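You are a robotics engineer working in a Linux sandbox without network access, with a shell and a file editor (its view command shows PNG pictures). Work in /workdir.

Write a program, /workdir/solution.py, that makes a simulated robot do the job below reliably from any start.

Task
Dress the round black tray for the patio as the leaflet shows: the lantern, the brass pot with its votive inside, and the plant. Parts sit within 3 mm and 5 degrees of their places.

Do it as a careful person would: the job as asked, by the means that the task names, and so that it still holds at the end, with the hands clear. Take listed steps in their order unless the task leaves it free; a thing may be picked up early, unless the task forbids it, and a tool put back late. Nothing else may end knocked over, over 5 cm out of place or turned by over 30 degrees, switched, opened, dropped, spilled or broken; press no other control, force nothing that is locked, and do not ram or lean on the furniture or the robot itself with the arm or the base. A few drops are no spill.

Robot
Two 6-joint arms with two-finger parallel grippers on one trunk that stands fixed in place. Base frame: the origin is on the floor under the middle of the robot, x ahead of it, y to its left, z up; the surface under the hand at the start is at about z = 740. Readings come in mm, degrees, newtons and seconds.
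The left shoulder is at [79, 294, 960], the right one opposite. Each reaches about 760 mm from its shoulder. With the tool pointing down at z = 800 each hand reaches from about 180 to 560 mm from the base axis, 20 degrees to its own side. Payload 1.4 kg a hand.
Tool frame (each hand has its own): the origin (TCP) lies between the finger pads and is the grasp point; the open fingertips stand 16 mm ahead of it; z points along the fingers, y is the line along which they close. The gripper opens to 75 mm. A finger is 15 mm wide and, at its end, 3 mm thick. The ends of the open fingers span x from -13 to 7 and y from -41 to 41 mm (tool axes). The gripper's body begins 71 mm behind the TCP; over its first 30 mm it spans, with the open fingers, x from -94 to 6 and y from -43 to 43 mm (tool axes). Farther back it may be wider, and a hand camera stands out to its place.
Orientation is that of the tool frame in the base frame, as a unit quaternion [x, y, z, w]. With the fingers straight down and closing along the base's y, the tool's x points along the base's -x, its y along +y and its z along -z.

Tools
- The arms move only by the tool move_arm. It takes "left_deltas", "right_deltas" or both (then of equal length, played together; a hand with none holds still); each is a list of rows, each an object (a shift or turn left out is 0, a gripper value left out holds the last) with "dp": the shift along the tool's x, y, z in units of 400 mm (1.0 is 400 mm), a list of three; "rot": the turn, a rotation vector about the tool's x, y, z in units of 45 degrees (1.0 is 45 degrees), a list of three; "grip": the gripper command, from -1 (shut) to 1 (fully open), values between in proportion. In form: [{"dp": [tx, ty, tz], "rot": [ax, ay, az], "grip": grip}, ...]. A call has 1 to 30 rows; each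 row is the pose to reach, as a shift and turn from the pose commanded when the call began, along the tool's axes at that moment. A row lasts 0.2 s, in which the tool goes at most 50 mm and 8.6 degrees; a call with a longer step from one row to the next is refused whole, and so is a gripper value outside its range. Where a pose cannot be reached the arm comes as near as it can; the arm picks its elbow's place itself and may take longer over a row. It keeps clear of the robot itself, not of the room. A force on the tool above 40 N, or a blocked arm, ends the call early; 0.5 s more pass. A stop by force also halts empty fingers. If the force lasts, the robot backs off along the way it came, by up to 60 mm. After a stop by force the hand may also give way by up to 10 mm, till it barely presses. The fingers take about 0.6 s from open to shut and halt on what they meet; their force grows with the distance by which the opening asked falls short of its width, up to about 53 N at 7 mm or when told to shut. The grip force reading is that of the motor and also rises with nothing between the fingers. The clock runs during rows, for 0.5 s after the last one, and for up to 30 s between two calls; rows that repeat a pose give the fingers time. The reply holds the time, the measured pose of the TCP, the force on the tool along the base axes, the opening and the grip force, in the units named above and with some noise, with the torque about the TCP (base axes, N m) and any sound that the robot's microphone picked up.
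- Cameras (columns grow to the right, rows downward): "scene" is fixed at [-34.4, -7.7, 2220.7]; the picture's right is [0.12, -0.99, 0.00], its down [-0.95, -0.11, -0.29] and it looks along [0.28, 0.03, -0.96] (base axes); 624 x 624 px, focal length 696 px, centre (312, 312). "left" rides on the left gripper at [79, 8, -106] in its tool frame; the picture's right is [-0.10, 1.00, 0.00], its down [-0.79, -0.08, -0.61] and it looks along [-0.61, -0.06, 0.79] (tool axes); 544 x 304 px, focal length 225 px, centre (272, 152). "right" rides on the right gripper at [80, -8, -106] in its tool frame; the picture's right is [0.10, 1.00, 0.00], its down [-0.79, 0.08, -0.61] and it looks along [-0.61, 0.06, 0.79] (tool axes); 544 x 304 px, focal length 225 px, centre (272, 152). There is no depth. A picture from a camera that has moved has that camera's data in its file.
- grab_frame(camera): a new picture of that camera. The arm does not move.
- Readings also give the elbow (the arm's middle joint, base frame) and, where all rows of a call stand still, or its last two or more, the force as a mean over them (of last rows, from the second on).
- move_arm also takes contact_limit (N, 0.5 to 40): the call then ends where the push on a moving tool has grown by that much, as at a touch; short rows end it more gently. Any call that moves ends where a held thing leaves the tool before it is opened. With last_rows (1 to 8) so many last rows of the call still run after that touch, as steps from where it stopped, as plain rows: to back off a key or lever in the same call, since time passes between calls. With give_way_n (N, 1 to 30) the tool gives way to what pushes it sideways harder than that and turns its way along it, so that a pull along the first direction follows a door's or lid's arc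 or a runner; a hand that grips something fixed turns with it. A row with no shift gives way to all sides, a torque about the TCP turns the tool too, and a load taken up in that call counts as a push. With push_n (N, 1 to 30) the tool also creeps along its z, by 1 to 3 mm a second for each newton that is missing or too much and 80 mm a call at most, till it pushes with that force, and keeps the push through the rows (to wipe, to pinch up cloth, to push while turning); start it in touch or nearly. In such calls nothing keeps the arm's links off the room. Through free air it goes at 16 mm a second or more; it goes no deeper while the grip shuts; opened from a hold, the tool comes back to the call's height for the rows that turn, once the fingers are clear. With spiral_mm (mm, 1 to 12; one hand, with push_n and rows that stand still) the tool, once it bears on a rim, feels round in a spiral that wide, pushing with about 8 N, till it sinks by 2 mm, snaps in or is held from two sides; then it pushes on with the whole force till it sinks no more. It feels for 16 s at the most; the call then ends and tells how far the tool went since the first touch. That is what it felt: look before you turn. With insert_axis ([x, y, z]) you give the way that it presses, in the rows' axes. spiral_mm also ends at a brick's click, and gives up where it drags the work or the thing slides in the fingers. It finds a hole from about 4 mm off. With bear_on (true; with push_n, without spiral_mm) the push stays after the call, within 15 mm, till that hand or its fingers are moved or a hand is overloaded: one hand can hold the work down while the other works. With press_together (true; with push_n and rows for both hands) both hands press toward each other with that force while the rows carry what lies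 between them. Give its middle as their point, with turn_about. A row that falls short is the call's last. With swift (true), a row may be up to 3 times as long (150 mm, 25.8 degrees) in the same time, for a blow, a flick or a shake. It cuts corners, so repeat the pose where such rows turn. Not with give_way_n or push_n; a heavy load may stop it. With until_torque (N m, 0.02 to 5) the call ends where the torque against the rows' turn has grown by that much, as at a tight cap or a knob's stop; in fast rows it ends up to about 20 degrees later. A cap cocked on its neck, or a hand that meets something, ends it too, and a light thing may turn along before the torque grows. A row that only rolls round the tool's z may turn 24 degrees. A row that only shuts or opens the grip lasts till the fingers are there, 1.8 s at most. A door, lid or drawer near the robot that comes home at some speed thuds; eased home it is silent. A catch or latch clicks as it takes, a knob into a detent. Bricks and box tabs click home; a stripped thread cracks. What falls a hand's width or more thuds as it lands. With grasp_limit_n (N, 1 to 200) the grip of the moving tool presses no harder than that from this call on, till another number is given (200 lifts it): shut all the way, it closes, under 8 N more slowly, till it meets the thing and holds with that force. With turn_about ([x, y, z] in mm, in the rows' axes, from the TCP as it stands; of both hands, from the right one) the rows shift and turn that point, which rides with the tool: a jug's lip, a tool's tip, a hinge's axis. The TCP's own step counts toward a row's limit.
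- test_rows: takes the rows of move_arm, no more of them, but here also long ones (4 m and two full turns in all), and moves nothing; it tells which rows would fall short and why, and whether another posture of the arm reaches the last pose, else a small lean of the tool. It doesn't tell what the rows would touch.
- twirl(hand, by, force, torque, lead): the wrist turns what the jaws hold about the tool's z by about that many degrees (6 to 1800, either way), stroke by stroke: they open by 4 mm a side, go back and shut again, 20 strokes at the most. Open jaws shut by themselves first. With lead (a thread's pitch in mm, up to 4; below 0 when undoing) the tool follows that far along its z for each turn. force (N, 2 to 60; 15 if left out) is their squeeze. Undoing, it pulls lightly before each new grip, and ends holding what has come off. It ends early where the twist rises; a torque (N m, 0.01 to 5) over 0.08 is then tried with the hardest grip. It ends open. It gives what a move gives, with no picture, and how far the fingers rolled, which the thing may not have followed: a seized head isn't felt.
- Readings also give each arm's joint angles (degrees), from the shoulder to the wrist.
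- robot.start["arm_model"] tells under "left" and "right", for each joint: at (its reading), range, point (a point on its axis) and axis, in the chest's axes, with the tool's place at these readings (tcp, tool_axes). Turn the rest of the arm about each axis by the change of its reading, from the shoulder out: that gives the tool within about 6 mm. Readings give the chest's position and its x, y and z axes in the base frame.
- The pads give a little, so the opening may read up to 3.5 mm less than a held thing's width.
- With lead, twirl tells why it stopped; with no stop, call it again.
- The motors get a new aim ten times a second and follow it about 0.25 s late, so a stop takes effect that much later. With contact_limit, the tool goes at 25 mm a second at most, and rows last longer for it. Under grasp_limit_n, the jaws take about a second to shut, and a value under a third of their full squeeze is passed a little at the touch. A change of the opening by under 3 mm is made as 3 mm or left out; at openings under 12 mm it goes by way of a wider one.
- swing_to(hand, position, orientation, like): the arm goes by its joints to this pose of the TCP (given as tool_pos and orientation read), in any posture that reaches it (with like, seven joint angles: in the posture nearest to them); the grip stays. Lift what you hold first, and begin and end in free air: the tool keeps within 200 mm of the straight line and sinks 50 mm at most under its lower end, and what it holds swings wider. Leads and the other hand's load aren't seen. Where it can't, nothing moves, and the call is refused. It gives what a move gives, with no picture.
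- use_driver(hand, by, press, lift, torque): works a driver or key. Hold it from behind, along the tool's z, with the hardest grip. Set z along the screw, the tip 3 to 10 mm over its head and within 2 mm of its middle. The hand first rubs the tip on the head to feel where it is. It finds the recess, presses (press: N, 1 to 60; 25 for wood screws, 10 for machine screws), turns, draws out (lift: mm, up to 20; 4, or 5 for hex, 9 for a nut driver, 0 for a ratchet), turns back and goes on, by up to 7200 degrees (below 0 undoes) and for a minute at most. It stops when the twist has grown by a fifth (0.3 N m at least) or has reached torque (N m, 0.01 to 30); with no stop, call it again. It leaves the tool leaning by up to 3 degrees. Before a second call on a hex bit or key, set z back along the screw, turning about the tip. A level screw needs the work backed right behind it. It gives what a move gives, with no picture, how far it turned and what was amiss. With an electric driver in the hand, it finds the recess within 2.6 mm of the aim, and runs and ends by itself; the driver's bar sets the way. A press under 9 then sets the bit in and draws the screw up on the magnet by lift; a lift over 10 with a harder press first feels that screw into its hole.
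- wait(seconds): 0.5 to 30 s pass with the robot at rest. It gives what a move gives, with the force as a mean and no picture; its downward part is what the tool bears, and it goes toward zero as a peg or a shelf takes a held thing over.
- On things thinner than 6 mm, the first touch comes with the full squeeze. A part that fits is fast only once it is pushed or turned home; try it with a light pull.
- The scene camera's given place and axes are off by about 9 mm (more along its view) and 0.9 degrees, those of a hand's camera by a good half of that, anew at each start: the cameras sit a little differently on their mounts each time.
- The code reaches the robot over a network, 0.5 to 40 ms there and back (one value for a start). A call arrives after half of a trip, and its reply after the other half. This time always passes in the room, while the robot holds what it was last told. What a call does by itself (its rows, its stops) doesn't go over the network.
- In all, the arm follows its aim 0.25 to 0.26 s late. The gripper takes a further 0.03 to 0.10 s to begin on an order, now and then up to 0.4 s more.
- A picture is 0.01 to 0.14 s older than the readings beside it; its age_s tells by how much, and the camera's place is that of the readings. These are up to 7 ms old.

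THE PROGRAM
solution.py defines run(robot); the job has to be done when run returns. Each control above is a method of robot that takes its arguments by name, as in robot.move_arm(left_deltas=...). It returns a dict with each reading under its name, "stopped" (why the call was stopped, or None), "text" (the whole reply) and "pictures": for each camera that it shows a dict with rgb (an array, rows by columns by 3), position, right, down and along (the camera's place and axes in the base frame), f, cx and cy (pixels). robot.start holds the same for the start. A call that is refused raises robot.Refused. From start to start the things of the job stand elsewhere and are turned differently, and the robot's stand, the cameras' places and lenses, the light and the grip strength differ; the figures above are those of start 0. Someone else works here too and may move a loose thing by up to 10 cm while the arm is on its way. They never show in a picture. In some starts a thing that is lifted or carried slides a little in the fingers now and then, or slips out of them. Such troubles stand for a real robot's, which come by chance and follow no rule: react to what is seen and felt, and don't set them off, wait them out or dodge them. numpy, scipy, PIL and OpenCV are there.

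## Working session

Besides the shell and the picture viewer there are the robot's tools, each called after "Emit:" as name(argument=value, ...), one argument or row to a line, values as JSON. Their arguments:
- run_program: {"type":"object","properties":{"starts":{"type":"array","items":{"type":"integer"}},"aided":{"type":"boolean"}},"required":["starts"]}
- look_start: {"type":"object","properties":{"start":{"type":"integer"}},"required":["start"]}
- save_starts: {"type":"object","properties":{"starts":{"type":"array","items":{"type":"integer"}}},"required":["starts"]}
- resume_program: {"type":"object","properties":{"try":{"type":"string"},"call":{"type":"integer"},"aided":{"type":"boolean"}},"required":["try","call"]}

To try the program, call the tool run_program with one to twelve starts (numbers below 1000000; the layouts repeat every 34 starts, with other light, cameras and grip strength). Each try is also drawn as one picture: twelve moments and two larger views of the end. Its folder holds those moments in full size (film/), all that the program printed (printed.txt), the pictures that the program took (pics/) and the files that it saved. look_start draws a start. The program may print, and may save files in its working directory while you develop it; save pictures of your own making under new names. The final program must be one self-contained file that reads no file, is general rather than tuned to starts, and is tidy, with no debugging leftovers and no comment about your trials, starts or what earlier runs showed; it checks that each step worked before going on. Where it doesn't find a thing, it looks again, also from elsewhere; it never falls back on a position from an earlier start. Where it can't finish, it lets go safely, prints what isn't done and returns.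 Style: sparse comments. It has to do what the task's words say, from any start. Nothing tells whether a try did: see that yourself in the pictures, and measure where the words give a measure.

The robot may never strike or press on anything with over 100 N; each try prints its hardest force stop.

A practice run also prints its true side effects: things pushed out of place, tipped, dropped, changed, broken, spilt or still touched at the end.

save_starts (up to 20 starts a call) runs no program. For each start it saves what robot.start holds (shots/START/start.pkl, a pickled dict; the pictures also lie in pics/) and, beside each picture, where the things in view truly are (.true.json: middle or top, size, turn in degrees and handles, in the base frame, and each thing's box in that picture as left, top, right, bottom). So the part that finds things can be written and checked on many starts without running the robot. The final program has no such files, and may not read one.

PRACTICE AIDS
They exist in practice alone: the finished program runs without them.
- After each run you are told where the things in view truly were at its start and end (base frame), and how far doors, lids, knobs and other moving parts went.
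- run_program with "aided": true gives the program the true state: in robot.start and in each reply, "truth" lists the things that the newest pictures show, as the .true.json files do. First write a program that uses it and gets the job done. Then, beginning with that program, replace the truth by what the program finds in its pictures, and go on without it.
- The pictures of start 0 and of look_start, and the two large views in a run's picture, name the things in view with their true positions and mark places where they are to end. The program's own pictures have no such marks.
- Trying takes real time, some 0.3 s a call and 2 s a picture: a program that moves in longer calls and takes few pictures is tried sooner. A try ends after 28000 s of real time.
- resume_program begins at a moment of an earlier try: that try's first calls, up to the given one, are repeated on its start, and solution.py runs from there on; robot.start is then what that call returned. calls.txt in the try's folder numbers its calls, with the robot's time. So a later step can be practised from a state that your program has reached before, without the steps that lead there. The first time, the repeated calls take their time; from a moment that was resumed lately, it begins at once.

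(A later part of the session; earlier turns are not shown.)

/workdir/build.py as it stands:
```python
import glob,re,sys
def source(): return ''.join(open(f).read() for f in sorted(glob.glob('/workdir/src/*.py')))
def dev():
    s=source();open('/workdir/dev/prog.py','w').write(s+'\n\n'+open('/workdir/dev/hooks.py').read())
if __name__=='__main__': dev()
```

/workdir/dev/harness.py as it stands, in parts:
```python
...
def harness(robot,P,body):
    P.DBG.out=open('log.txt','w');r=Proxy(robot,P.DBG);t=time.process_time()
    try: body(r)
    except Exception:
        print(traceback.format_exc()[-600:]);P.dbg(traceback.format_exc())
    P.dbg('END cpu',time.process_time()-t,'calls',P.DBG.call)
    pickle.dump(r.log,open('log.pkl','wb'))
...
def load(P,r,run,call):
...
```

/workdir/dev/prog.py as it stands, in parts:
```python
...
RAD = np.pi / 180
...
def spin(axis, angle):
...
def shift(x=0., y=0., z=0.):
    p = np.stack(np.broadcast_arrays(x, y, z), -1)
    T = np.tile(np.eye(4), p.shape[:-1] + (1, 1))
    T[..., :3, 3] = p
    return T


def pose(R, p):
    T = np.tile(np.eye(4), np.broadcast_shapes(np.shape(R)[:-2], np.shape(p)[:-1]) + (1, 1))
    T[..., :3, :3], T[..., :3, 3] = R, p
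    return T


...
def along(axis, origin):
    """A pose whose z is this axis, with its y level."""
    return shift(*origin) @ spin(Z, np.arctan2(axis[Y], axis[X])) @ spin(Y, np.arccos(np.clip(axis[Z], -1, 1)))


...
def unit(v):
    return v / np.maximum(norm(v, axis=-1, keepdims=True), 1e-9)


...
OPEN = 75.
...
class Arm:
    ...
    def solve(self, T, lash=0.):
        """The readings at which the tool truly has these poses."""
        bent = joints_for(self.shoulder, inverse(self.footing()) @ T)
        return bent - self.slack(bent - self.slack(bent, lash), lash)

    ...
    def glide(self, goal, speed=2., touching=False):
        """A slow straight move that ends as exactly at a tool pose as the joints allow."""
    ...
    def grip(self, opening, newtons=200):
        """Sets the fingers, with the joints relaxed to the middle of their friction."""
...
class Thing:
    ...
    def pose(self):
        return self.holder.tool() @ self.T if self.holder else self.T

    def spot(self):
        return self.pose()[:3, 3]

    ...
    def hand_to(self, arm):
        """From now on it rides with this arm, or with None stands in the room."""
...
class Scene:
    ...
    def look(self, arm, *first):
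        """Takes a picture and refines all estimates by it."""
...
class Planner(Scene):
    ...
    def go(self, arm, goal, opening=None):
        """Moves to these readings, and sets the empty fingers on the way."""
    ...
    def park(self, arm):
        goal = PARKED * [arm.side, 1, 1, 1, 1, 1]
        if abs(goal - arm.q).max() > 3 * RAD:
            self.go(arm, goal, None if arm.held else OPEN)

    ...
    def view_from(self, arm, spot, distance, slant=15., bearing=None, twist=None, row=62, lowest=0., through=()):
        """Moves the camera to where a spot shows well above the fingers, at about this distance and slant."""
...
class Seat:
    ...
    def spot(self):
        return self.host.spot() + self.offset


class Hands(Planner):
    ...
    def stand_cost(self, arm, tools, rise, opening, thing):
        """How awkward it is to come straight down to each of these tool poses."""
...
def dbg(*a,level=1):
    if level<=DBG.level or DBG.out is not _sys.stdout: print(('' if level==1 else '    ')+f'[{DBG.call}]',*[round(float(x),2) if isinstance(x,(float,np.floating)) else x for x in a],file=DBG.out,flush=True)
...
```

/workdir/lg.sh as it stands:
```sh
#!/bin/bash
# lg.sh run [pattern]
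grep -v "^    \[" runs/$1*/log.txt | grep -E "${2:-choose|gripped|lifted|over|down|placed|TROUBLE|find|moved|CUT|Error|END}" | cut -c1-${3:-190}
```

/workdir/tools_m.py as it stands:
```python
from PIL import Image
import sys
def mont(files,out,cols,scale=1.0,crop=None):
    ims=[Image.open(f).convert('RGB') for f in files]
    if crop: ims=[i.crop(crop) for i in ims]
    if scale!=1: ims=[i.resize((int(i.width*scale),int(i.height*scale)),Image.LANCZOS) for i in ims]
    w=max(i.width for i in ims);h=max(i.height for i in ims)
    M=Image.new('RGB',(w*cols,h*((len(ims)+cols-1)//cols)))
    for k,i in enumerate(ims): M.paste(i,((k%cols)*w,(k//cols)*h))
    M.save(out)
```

View /workdir/runs/012_start0/film.png

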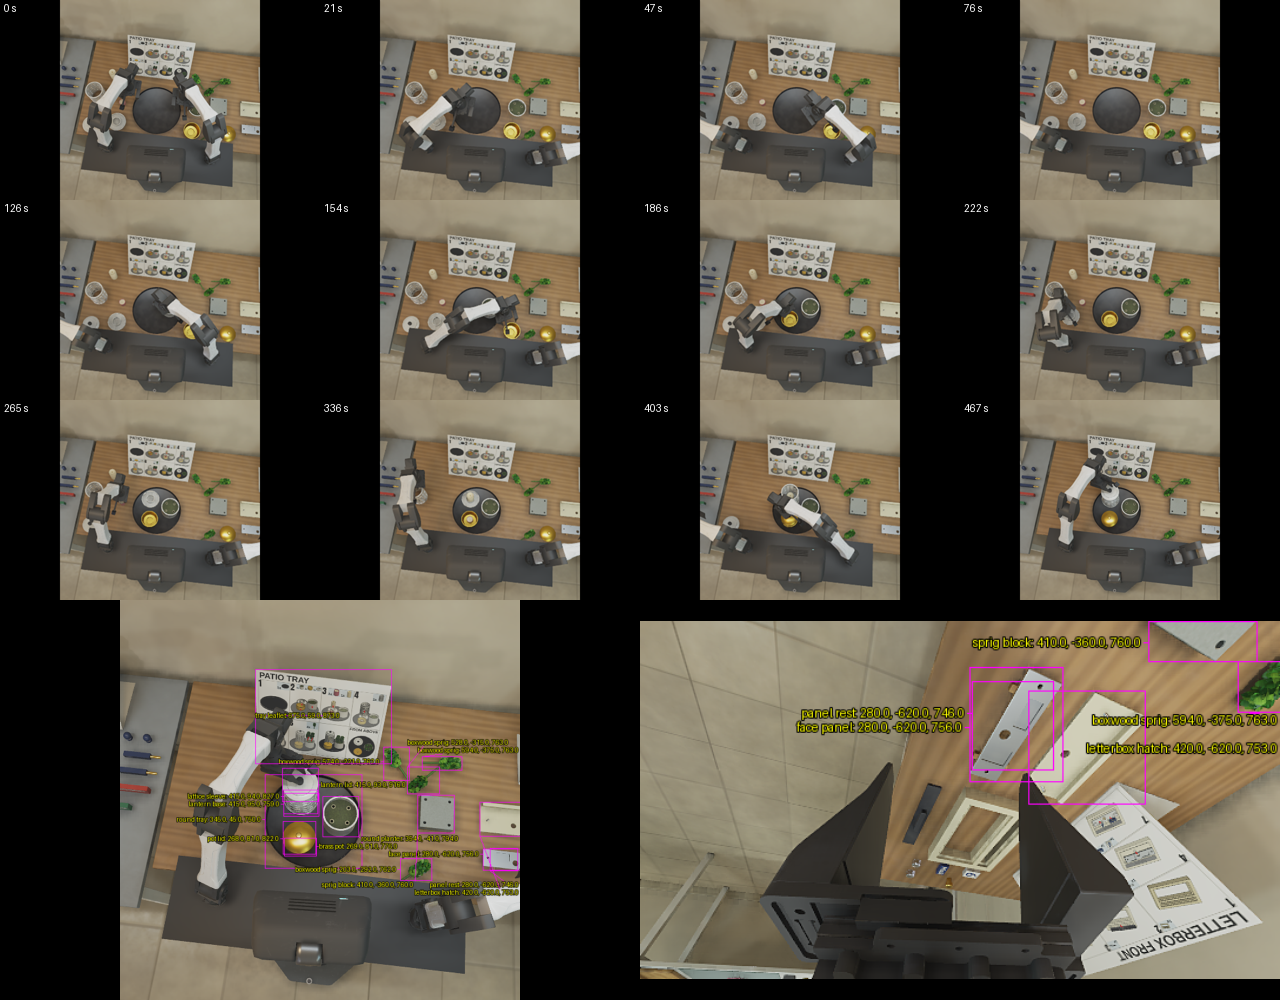

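```bash
cd /workdir && grep -v "^    \[" runs/012_start0/log.txt | awk '/^\[12[2-9]\]|^\[13[0-9]\]|^\[140|^\[15[5-9]|^\[162|^\[18[0-5]|^\[20[4-9]|^\[229|^\[23/' | grep -E "true|look|moved" | cut -c1-170; python - <<'E'
from tools_m import mont
import glob
d='runs/012_start0/'
print(len(glob.glob(d+'v*.jpg')))
E
```

```text
[122] look 17 left vote:111/100 tray:75/76 leat:25/72 slee:95/77 lane:228/88
[122]      | votive true [368 277 762] t0 y28 err [ 6.5 -1.  -0.3] t0.1
[124] moved tray 0.6 0.82 [ 6.44  0.6  -0.12  0.28 -0.27 -0.34]
[124] look 18 left vote:126/98 tray:51/82 leat:24/79 slee:70/89 lane:228/80
[124]      | votive true [368 277 762] t0 y28 err [ 6.5 -1.  -0.3] t0.1
[127] look 19 left vote:101/84 tray:54/78 leat:26/85 slee:59/83 lane:228/76
[127]      | votive true [368 277 762] t0 y28 err [ 5.3 -0.7  0.6] t2.3
[129] look 20 left vote:93/92 tray:78/63 leat:29/83 slee:67/91 lane:240/80
[129]      | votive true [366 277 782] t0 y28 err [ 5.7 -0.8  0.9] t2.2
[131] moved votive 0.24 0.64 [-0.15 -2.1   5.62 -0.85  1.41  0.04]
[131] moved tray 0.35 0.94 [-4.43  2.9   2.18  0.16 -0.71  1.72]
[131] look 21 left pott:253/93 vote:96/64 tray:130/94 leat:19/100 lane:177/92 potd:28/57 sprg:16/81
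[131]      | pot true [269  81 776] t0 y34 err [ 6.  -1.  -0.6] t0.1 | votive true [271  80 834] t1 y-8 err [ 5.4 -0.1  0.6] t0.5
[133] look 22 left pott:253/98 vote:94/32 tray:123/77 leat:17/100 lane:147/79 potd:25/64 sprg:16/69
[133]      | pot true [269  81 776] t0 y34 err [ 6.  -1.  -0.6] t0.2 | votive true [268  81 790] t0 y-8 err [ 5.7 -0.3  1.1] t0.3
[135] look 23 left pott:242/96 vote:94/26 tray:123/73 leat:16/100 lane:145/88 potd:25/60 sprg:16/81
[135]      | pot true [269  81 776] t0 y34 err [ 6.  -1.  -0.6] t0.2 | votive true [269  80 782] t0 y-8 err [ 5.4 -0.2  0.6] t0.3
[137] look 24 left pott:204/94 vote:71/37 tray:123/72 leat:16/100 lane:145/79 potd:24/58 sprg:16/62
[137]      | pot true [269  81 776] t0 y34 err [ 6.  -1.  -0.6] t0.2 | votive true [269  80 772] t0 y-8 err [5.6 0.3 0.9] t0.2
[140] look 25 left vote:102/60 tray:117/86 pott:267/96 leat:15/100 lane:129/82 potd:27/67 sprg:16/69
[140]      | votive true [269  81 772] t0 y-8 err [4.9 0.1 2.8] t3.3
[155] look 32 left lane:201/75 cane:84/65 tray:54/85 leat:34/94 pott:53/100 plar:241/92 blok:98/80
[155]      | lantern base true [415  95 759] t0 y-156 err [ 6.7 -2.2 -1.5] t0.1 | candle true [416  95 830] t1 y-77 err [ 6.  -1.6  0.2] t0.2
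[157] look 33 left lane:199/80 cane:84/60 tray:51/76 leat:31/100 pott:62/100 plar:224/95 blok:98/79
[157]      | lantern base true [415  95 759] t0 y-156 err [ 6.7 -2.2 -1.5] t0.1 | candle true [414  95 818] t1 y-77 err [ 6.6 -0.8  0.5] t0.4
[159] look 34 left lane:231/71 cane:49/39 tray:44/75 leat:28/100 pott:61/98 plar:199/96 blok:50/62
[159]      | lantern base true [415  95 759] t0 y-156 err [ 6.7 -2.2 -1.5] t0.1 | candle true [415  95 797] t1 y-77 err [ 6.1 -1.6  0.7] t0.1
[162] look 35 left cane:69/86 tray:66/85 leat:52/94 lane:169/73 pott:16/100 plar:268/90 blok:97/77
[162]      | candle true [416  94 797] t0 y-77 err [ 4.5 -0.3  0.7] t1.6
[180] look 43 left lane:14/100 slee:249/75 tray:36/64 pott:42/100 plar:294/91 blok:98/93 potd:31/65
[180]      | lantern base true [415  95 759] t0 y-156 err [ 6.6 -2.1 -1.4] t0.1 | sleeve true [414  95 837] t0 y164 err [ 6.6 -2.  -0.9] t0.3
[182] look 44 left lane:17/100 slee:241/81 tray:38/66 pott:50/100 plar:303/90 blok:98/95 potd:30/53
[182]      | lantern base true [415  95 759] t0 y-156 err [ 6.6 -2.1 -1.4] t0.1 | sleeve true [415  94 827] t0 y164 err [ 6.8 -1.7 -0.7] t0.1
[185] look 45 left slee:289/89 tray:33/82 leat:29/72 plar:281/92 cane:21/90 blok:97/97 potd:37/62
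[185]      | sleeve true [415  94 827] t0 y164 err [ 6.7 -1.7 -0.8] t0.1
[204] look 53 right potd:131/88 tray:49/100 plar:167/84 lane:33/94 slee:135/66 land:80/89
[204]      | pot true [269  81 776] t0 y34 err [ 6.  -0.9 -0.6] t0.1 | pot lid true [267  81 829] t1 y-44 err [ 6.9 -1.5  0.5] t0.4
[206] look 54 right potd:131/89 tray:54/94 plar:162/85 lane:34/100 slee:107/68 land:80/88
[206]      | pot true [268  81 776] t0 y34 err [ 7.  -0.9 -0.6] t0.1 | pot lid true [268  81 823] t0 y-44 err [ 6.6 -0.7  0.5] t0.4
[209] look 55 right potd:130/85 tray:68/97 plar:175/81 lane:38/100 slee:158/80 land:83/86
[209]      | pot lid true [268  81 822] t0 y-44 err [ 6.7 -0.9  2.3] t0.6
[229] look 63 left land:173/77 tray:70/99 leat:28/100 potd:66/76 plar:15/100 pott:14/0
[229]      | sleeve true [415  94 827] t0 y164 err [ 6.9 -1.9 -0.7] t0.2 | lantern lid true [416  92 928] t0 y-90 err [ 6.8 -1.  -0.1] t0.3
[231] look 64 left land:173/76 tray:70/100 leat:28/100 potd:68/74 pott:15/0
[231]      | sleeve true [415  94 827] t0 y164 err [ 6.9 -1.9 -0.7] t0.2 | lantern lid true [415  93 917] t0 y-90 err [ 6.7 -1.8 -0.9] t0.2
[234] look 65 left land:170/80 tray:81/99 leat:27/100 potd:67/76 plar:36/100
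[234]      | lantern lid true [415  93 916] t0 y-90 err [ 6.5 -1.9  0.7] t0.1
65
```

```bash
cd /workdir && python - <<'E'
from tools_m import mont
d='runs/012_start0/'
mont([d+f'v{k:03d}.jpg' for k in (18,20,23,25,33,34,43,53,63)],'pics/a.png',3,crop=(280,0,820,400))
E
```

```text
(no output)
```

View /workdir/pics/a.png

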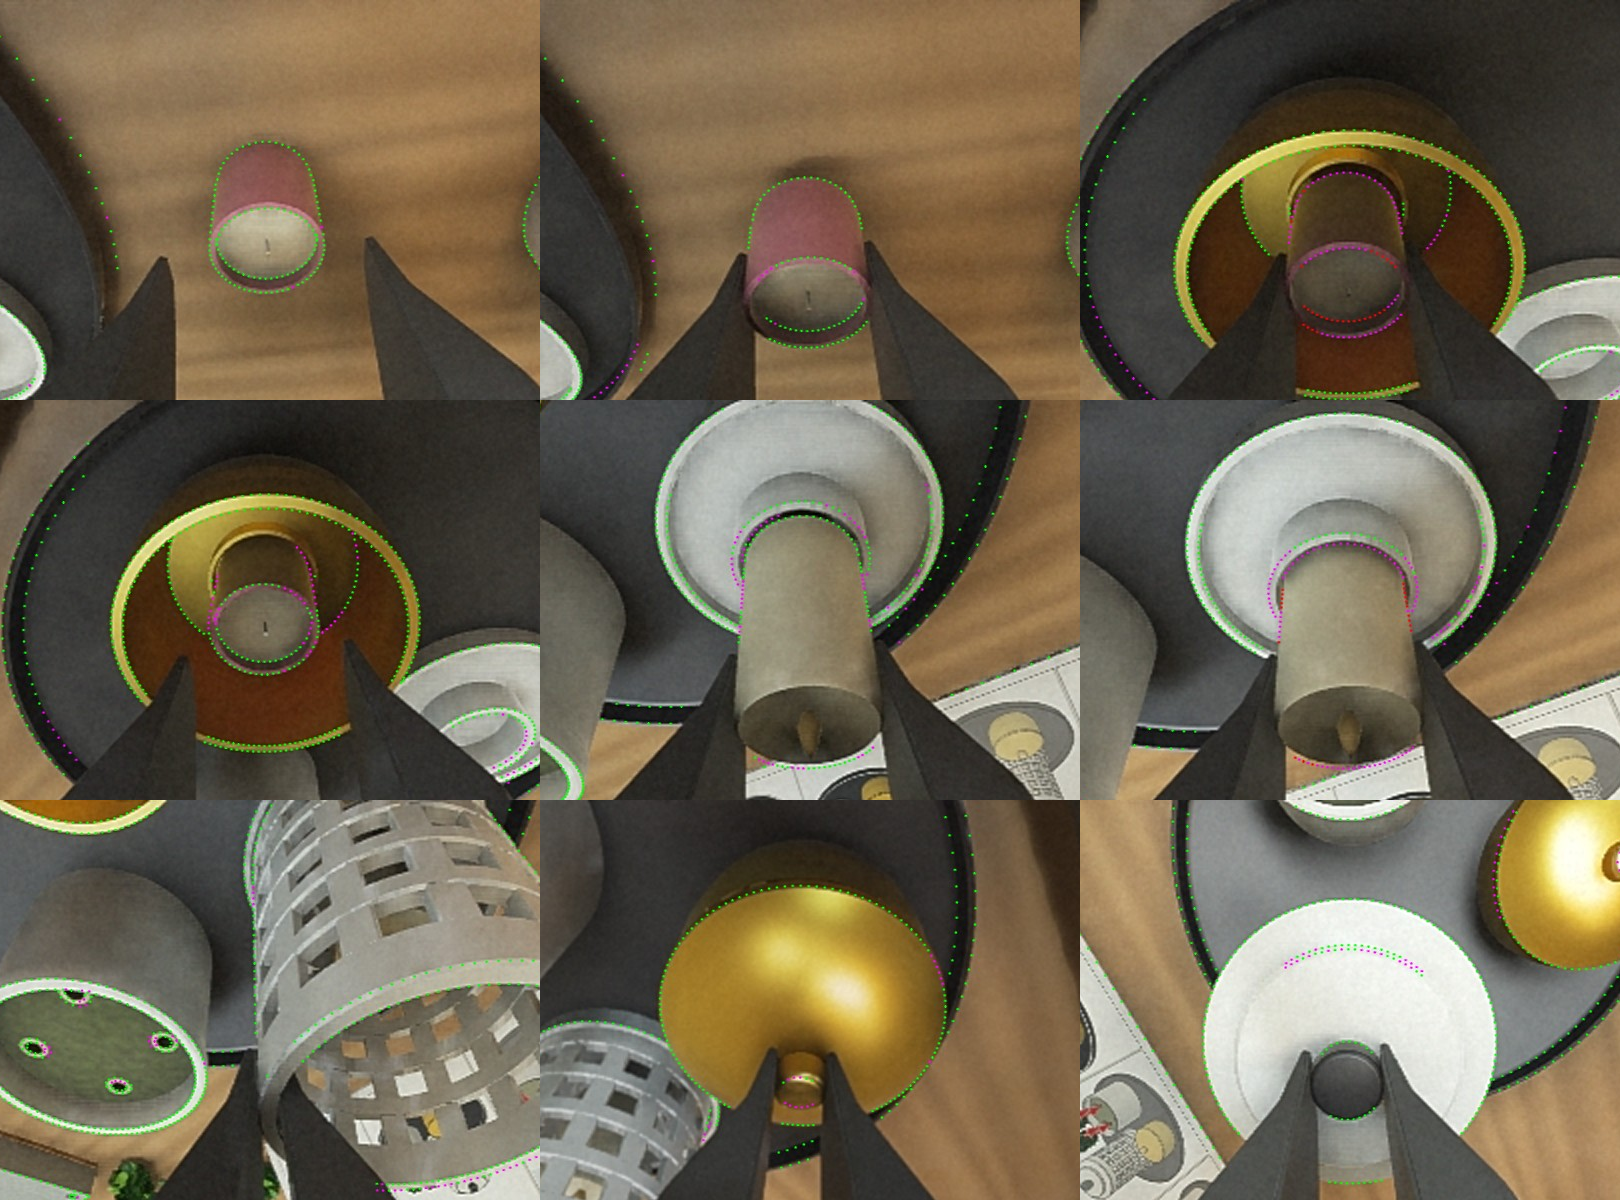

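```bash
cd /workdir
cat > solution.py <<'E'
import sys; sys.path.insert(0,'/workdir/dev')
import prog as P, harness as H
from prog import *
def run(robot):
    def body(r):
        job=H.load(P,r,'012_start0',234);arm=job.right
        job.park(job.left)
        for s,(h,N) in zip(sorted(job.sprigs,key=lambda s:s.spot()[1]),((100,4),(100,12),(40,200),(100,30))):
            mid=(s.pose()@[0,0,70,1])[:3]
            try:
                job.view_from(arm,mid,200,10,through=[s]);job.look(arm,s)
                T=s.pose();T=along(unit(T[:3,2]*[1,1,0]),T[:3,3]);T[2,3]=762
                tools=np.array([T@spin(Z,a*RAD)@shift(z=h)@spin(Y,np.pi-b*RAD) for a in(0,15,-15,30,-30) for b in(90,75,105,-90,-75,-105)])
                tools=np.array([t for t in np.concatenate([tools,[T@spin(Z,np.pi+a*RAD)@shift(z=h)@spin(Y,np.pi-b*RAD) for a in(0,15,-15) for b in(-90,-75,-105)]]) if t[2,2]<-.8])
                c=job.stand_cost(arm,tools,45,70,s)+3*(1+tools[:,2,2]);tool=tools[c.argmin()];dbg('sprig',mid,h,N,c.min())
                job.go(arm,arm.solve(shift(z=45)@tool),OPEN if h>60 else 30);job.look(arm,s)
                arm.glide(tool,3);arm.grip(0,N);dbg('gripped',arm.width,arm.reply['right_grasp_force'])
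                arm.grip(0,N);dbg('gripped',arm.width,arm.reply['right_grasp_force'])
                job.look(arm,s);s.hand_to(arm);arm.glide(shift(z=30)@tool,3,True);job.look(arm,s);dbg('lifted',arm.width)
                arm.glide(tool,3,True);s.hand_to(None);arm.grip(OPEN if h>60 else 30);arm.glide(shift(z=45)@tool,4);job.look(arm,s)
            except Trouble as e: dbg('TROUBLE',e)
    H.harness(robot,P,body)
E
python build.py
```

```text
(no output)
```

Emit:
resume_program(
  try="runs/012_start0",
  call=234,
  aided=true,
)

```text
start 0: the program ran to its end; ended at 565 s after 48 calls; force stops 0; side effects: none; picture: runs/013_start0/film.png
truly, at the start (base frame, mm): round tray middle [345.0, 45.0, 750.0], turned -90.0 degrees; lantern base middle [237.0, 296.0, 754.0], turned -89.0 degrees; battery candle middle [556.0, 369.0, 785.0], turned -37.0 degrees; lattice sleeve middle [396.0, 442.0, 815.0], turned -142.0 degrees; lantern lid middle [202.0, 462.0, 761.0], turned -90.0 degrees; brass pot middle [224.0, -193.0, 771.0], turned 2.0 degrees; scented votive middle [368.0, 277.0, 762.0], turned 28.0 degrees; pot lid middle [239.0, -432.0, 762.0], turned -163.0 degrees; round planter middle [368.0, -211.0, 789.0], turned -21.0 degrees; boxwood sprig middle [594.0, -375.0, 763.0], turned 6.0 degrees; boxwood sprig middle [574.0, -221.0, 762.0], turned 127.0 degrees; boxwood sprig middle [203.0, -292.0, 762.0], turned 39.0 degrees; boxwood sprig middle [528.0, -315.0, 763.0], turned -135.0 degrees; sprig block middle [410.0, -360.0, 760.0], turned -90.0 degrees; tray leaflet middle [675.0, 59.0, 873.0], turned -91.0 degrees
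truly, at the end (base frame, mm): round tray middle [345.0, 45.0, 750.0], turned -90.0 degrees; lantern base middle [415.0, 95.0, 759.0], turned -157.0 degrees; lattice sleeve middle [415.0, 94.0, 827.0], turned 163.0 degrees; lantern lid middle [415.0, 92.0, 916.0], turned -90.0 degrees; brass pot middle [269.0, 81.0, 776.0], turned 34.0 degrees; pot lid middle [269.0, 82.0, 822.0], turned -44.0 degrees; round planter middle [354.0, -41.0, 794.0], turned 0.0 degrees; boxwood sprig middle [594.0, -374.0, 762.0], turned 6.0 degrees; boxwood sprig middle [571.0, -209.0, 762.0], turned 132.0 degrees; boxwood sprig middle [188.0, -301.0, 762.0], turned 40.0 degrees; boxwood sprig middle [528.0, -315.0, 763.0], turned -135.0 degrees; sprig block middle [410.0, -360.0, 760.0], turned -90.0 degrees; face panel middle [280.0, -620.0, 756.0], turned -90.0 degrees; letterbox hatch middle [420.0, -620.0, 753.0], turned -90.0 degrees; time plate middle [320.0, 695.0, 758.0], turned -90.0 degrees; day plate middle [385.0, 670.0, 758.0], turned -90.0 degrees
```

```bash
cd /workdir && ./lg.sh 013 "sprig|gripp|lifted|TROUBLE|CUT" 150; python - <<'E'
from tools_m import mont
import glob
f=sorted(glob.glob('runs/013_start0/v*.jpg'));print(len(f))
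mont([f[k] for k in (1,2,3,6,7,8,11,12,13,16,17,18)],'pics/a.png',3,crop=(280,0,820,380))
E
```

```text
[237]      | sprig true [ 528 -315  763] t90 y-135 err [ 4.3 -1.7  1. ] t88.7
[237] sprig [ 531.63 -315.97  764.05] 100 4 inf
[240]      | sprig true [ 528 -315  763] t90 y-135 err [ 4.5 -1.8  1. ] t88.7
[240] TROUBLE the right arm cannot reach that far
[242]      | sprig true [ 594 -375  763] t90 y6 err [ 5.3 -2.1 -0.8] t89.7
[242] sprig [ 599.57 -378.08  762.04] 100 12 1.78
[244]      | sprig true [ 594 -375  763] t90 y6 err [ 5.4 -2.1 -0.8] t89.7
[246] gripped 51.5 0.1
[247] gripped 36.9 14.0
[248]      | sprig true [ 593 -375  762] t90 y6 err [ 6.3 -2.1  0.2] t89.7
[250]      | sprig true [ 596 -375  793] t90 y6 err [ 5.8 -2.3  1.8] t89.7
[250] lifted 35.9
[254]      | sprig true [ 594 -374  762] t90 y6 err [ 4.3 -3.6 -1.4] t89.8
[256]      | sprig true [ 574 -221  762] t90 y127 err [ 5.9 -2.3 -0.2] t90.0
[256] sprig [ 580.72 -222.66  761.8 ] 40 200 1.17
[258]      | sprig true [ 574 -221  762] t90 y127 err [ 6.  -2.2 -0.2] t90.0
[260] gripped 4.6 52.7
[261] gripped 4.6 53.3
[262]      | sprig true [ 577 -218  763] t90 y127 err [ 3.  -5.2 -1.2] t90.0
[264]      | sprig true [ 581 -218  797] t89 y127 err [ 2.7 -4.7 -1.3] t89.2
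[264] lifted 4.6
[268]      | sprig true [ 571 -209  762] t90 y132 err [  9.1 -14.7   0. ] t89.7
[270]      | sprig true [ 203 -292  762] t90 y39 err [ 5.9 -1.3  1.8] t88.3
[270] sprig [ 209.85 -293.39  764.28] 100 30 1.53
[272]      | sprig true [ 203 -292  762] t90 y39 err [ 5.8 -1.4  1.7] t88.4
[274] gripped 39.3 9.3
[275] gripped 33.2 27.5
[276]      | sprig true [ 204 -291  762] t90 y39 err [ 4.8 -2.4  1.7] t88.4
[278]      | sprig true [ 202 -291  791] t90 y39 err [ 5.  -1.5  1.2] t88.4
[278] lifted 33.2
[282]      | sprig true [ 188 -301  762] t90 y40 err [18.7  8.6  1.5] t88.7
17Traceback (most recent call last):
  File "<stdin>", line 4, in <module>
IndexError: list index out of range
```

View /workdir/pics/a.png

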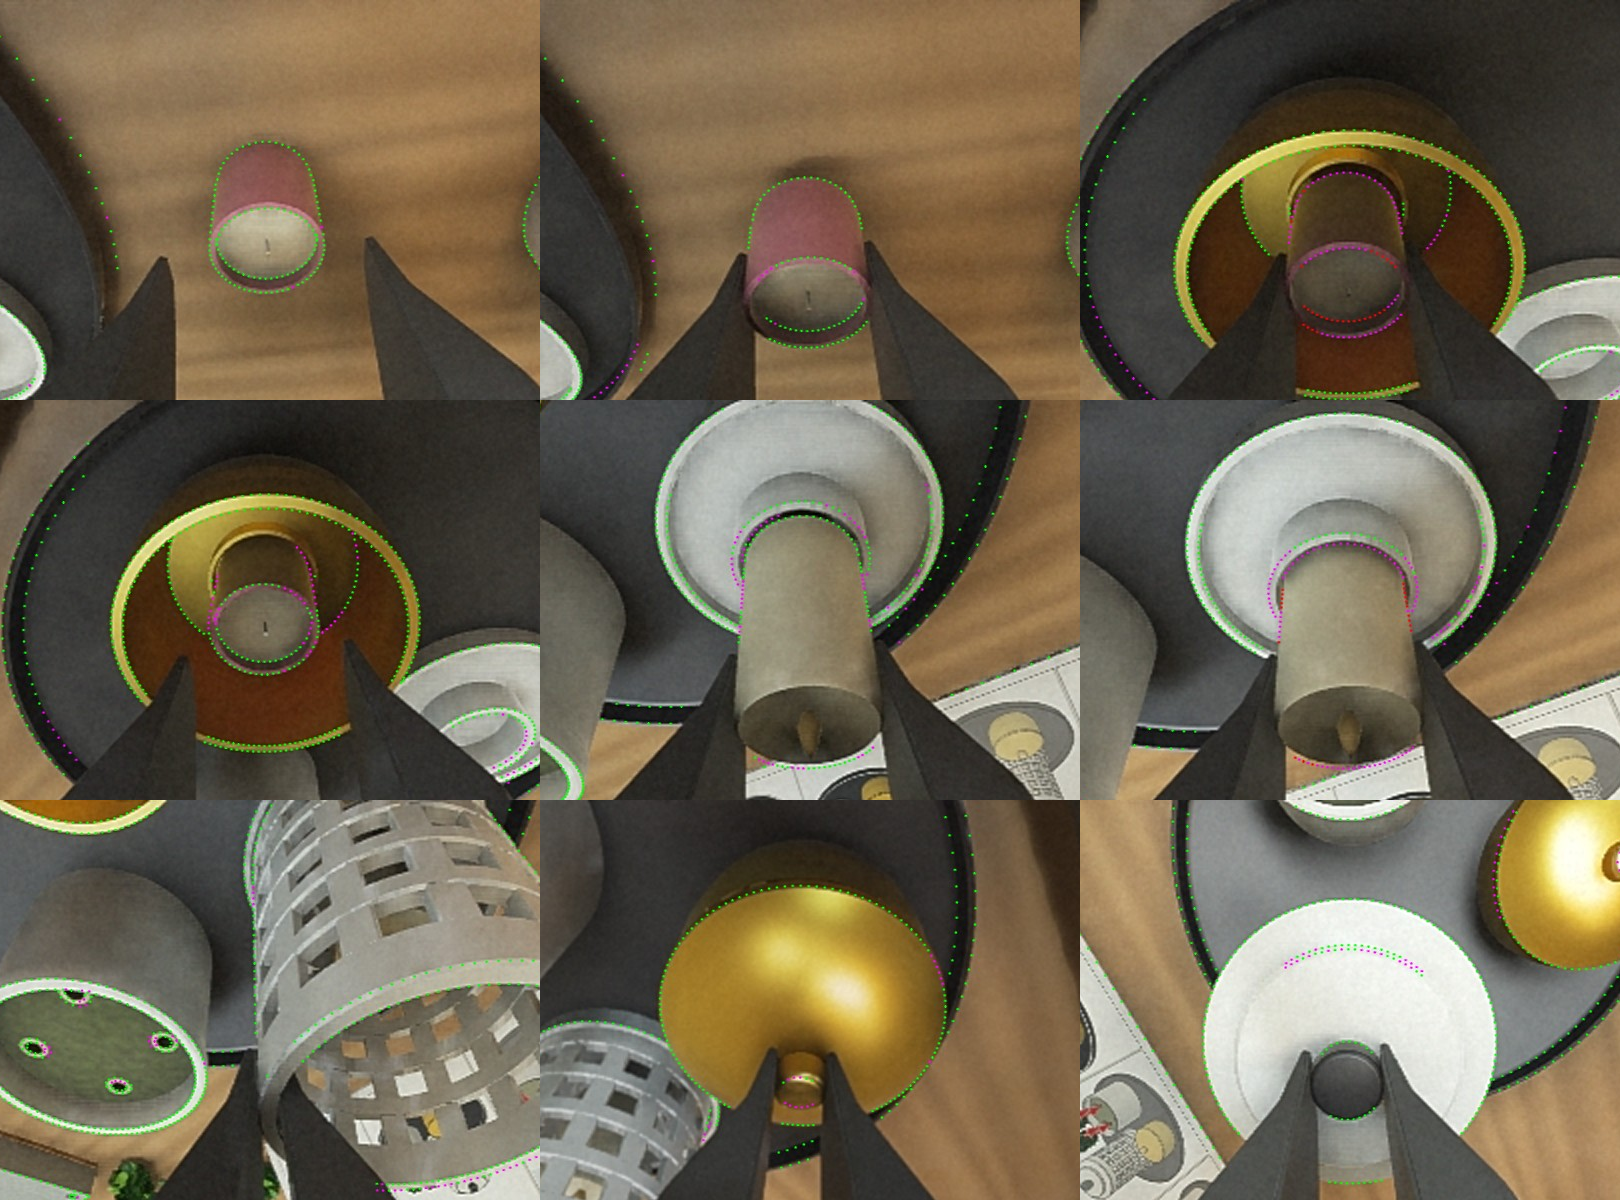

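```bash
cd /workdir && python - <<'E'
from tools_m import mont
import glob
f=sorted(glob.glob('runs/013_start0/v*.jpg'))
mont([f[k] for k in (2,3,5,8,10,15)],'pics/a.png',3,crop=(280,0,820,420))
E
grep -E "^    \[(24[5-9]|25[0-4]|26[0-8])" runs/013_start0/log.txt | cut -c1-150
```

```text
    [245] play r 17 q [ -1.8   72.68  43.49  59.6  -16.7  -98.7 ] err [ 0.04 -0.22  0.68 -0.45 -0.16  0.07] way [-1  1  1 -1 -1  1]
    [249] play r 11 q [ -1.71  70.5   39.99  64.89 -16.6  -98.7 ] err [ 0.09  0.09 -0.38  0.12 -0.3   0.01] way [ 0 -1 -1  1  1  0]
    [251] play r 14 q [ -1.49  72.88  43.08  59.99 -16.4  -98.5 ] err [ 0.23 -0.01  0.34 -0.16 -0.27  0.17] way [ 1  1  1 -1  1  1]
    [253] play r 13 q [ -1.41  69.61  38.21  67.51 -16.4  -98.6 ] err [ 0.05 -0.03 -0.21 -0.06 -0.29  0.07] way [ 1 -1 -1  1  1  0]
    [254] go right 1 [ 562.63 -187.12  834.64] [ 21.73  54.78  58.78  59.25  -9.78 -84.39]
    [263] play r 11 q [  7.82  53.15  68.12  42.69   6.41 -29.3 ] err [ 0.11  0.   -0.73  0.24  0.16 -0.14] way [ 0 -1 -1  1  1 -1]
    [265] play r 13 q [  7.83  56.14  70.98  37.56   6.21 -29.1 ] err [ 0.07 -0.05  0.04 -0.06  0.02  0.04] way [ 0  1  1 -1 -1  1]
    [267] play r 13 q [  7.88  52.08  67.49  45.1    6.09 -29.2 ] err [-0.01  0.07 -0.02  0.06 -0.05 -0.03] way [ 0 -1 -1  1 -1  0]
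    [268] go right 2 [ 264.36 -281.83  825.82] [  7.97  26.16 118.49  56.48  -0.1  -10.86]
```

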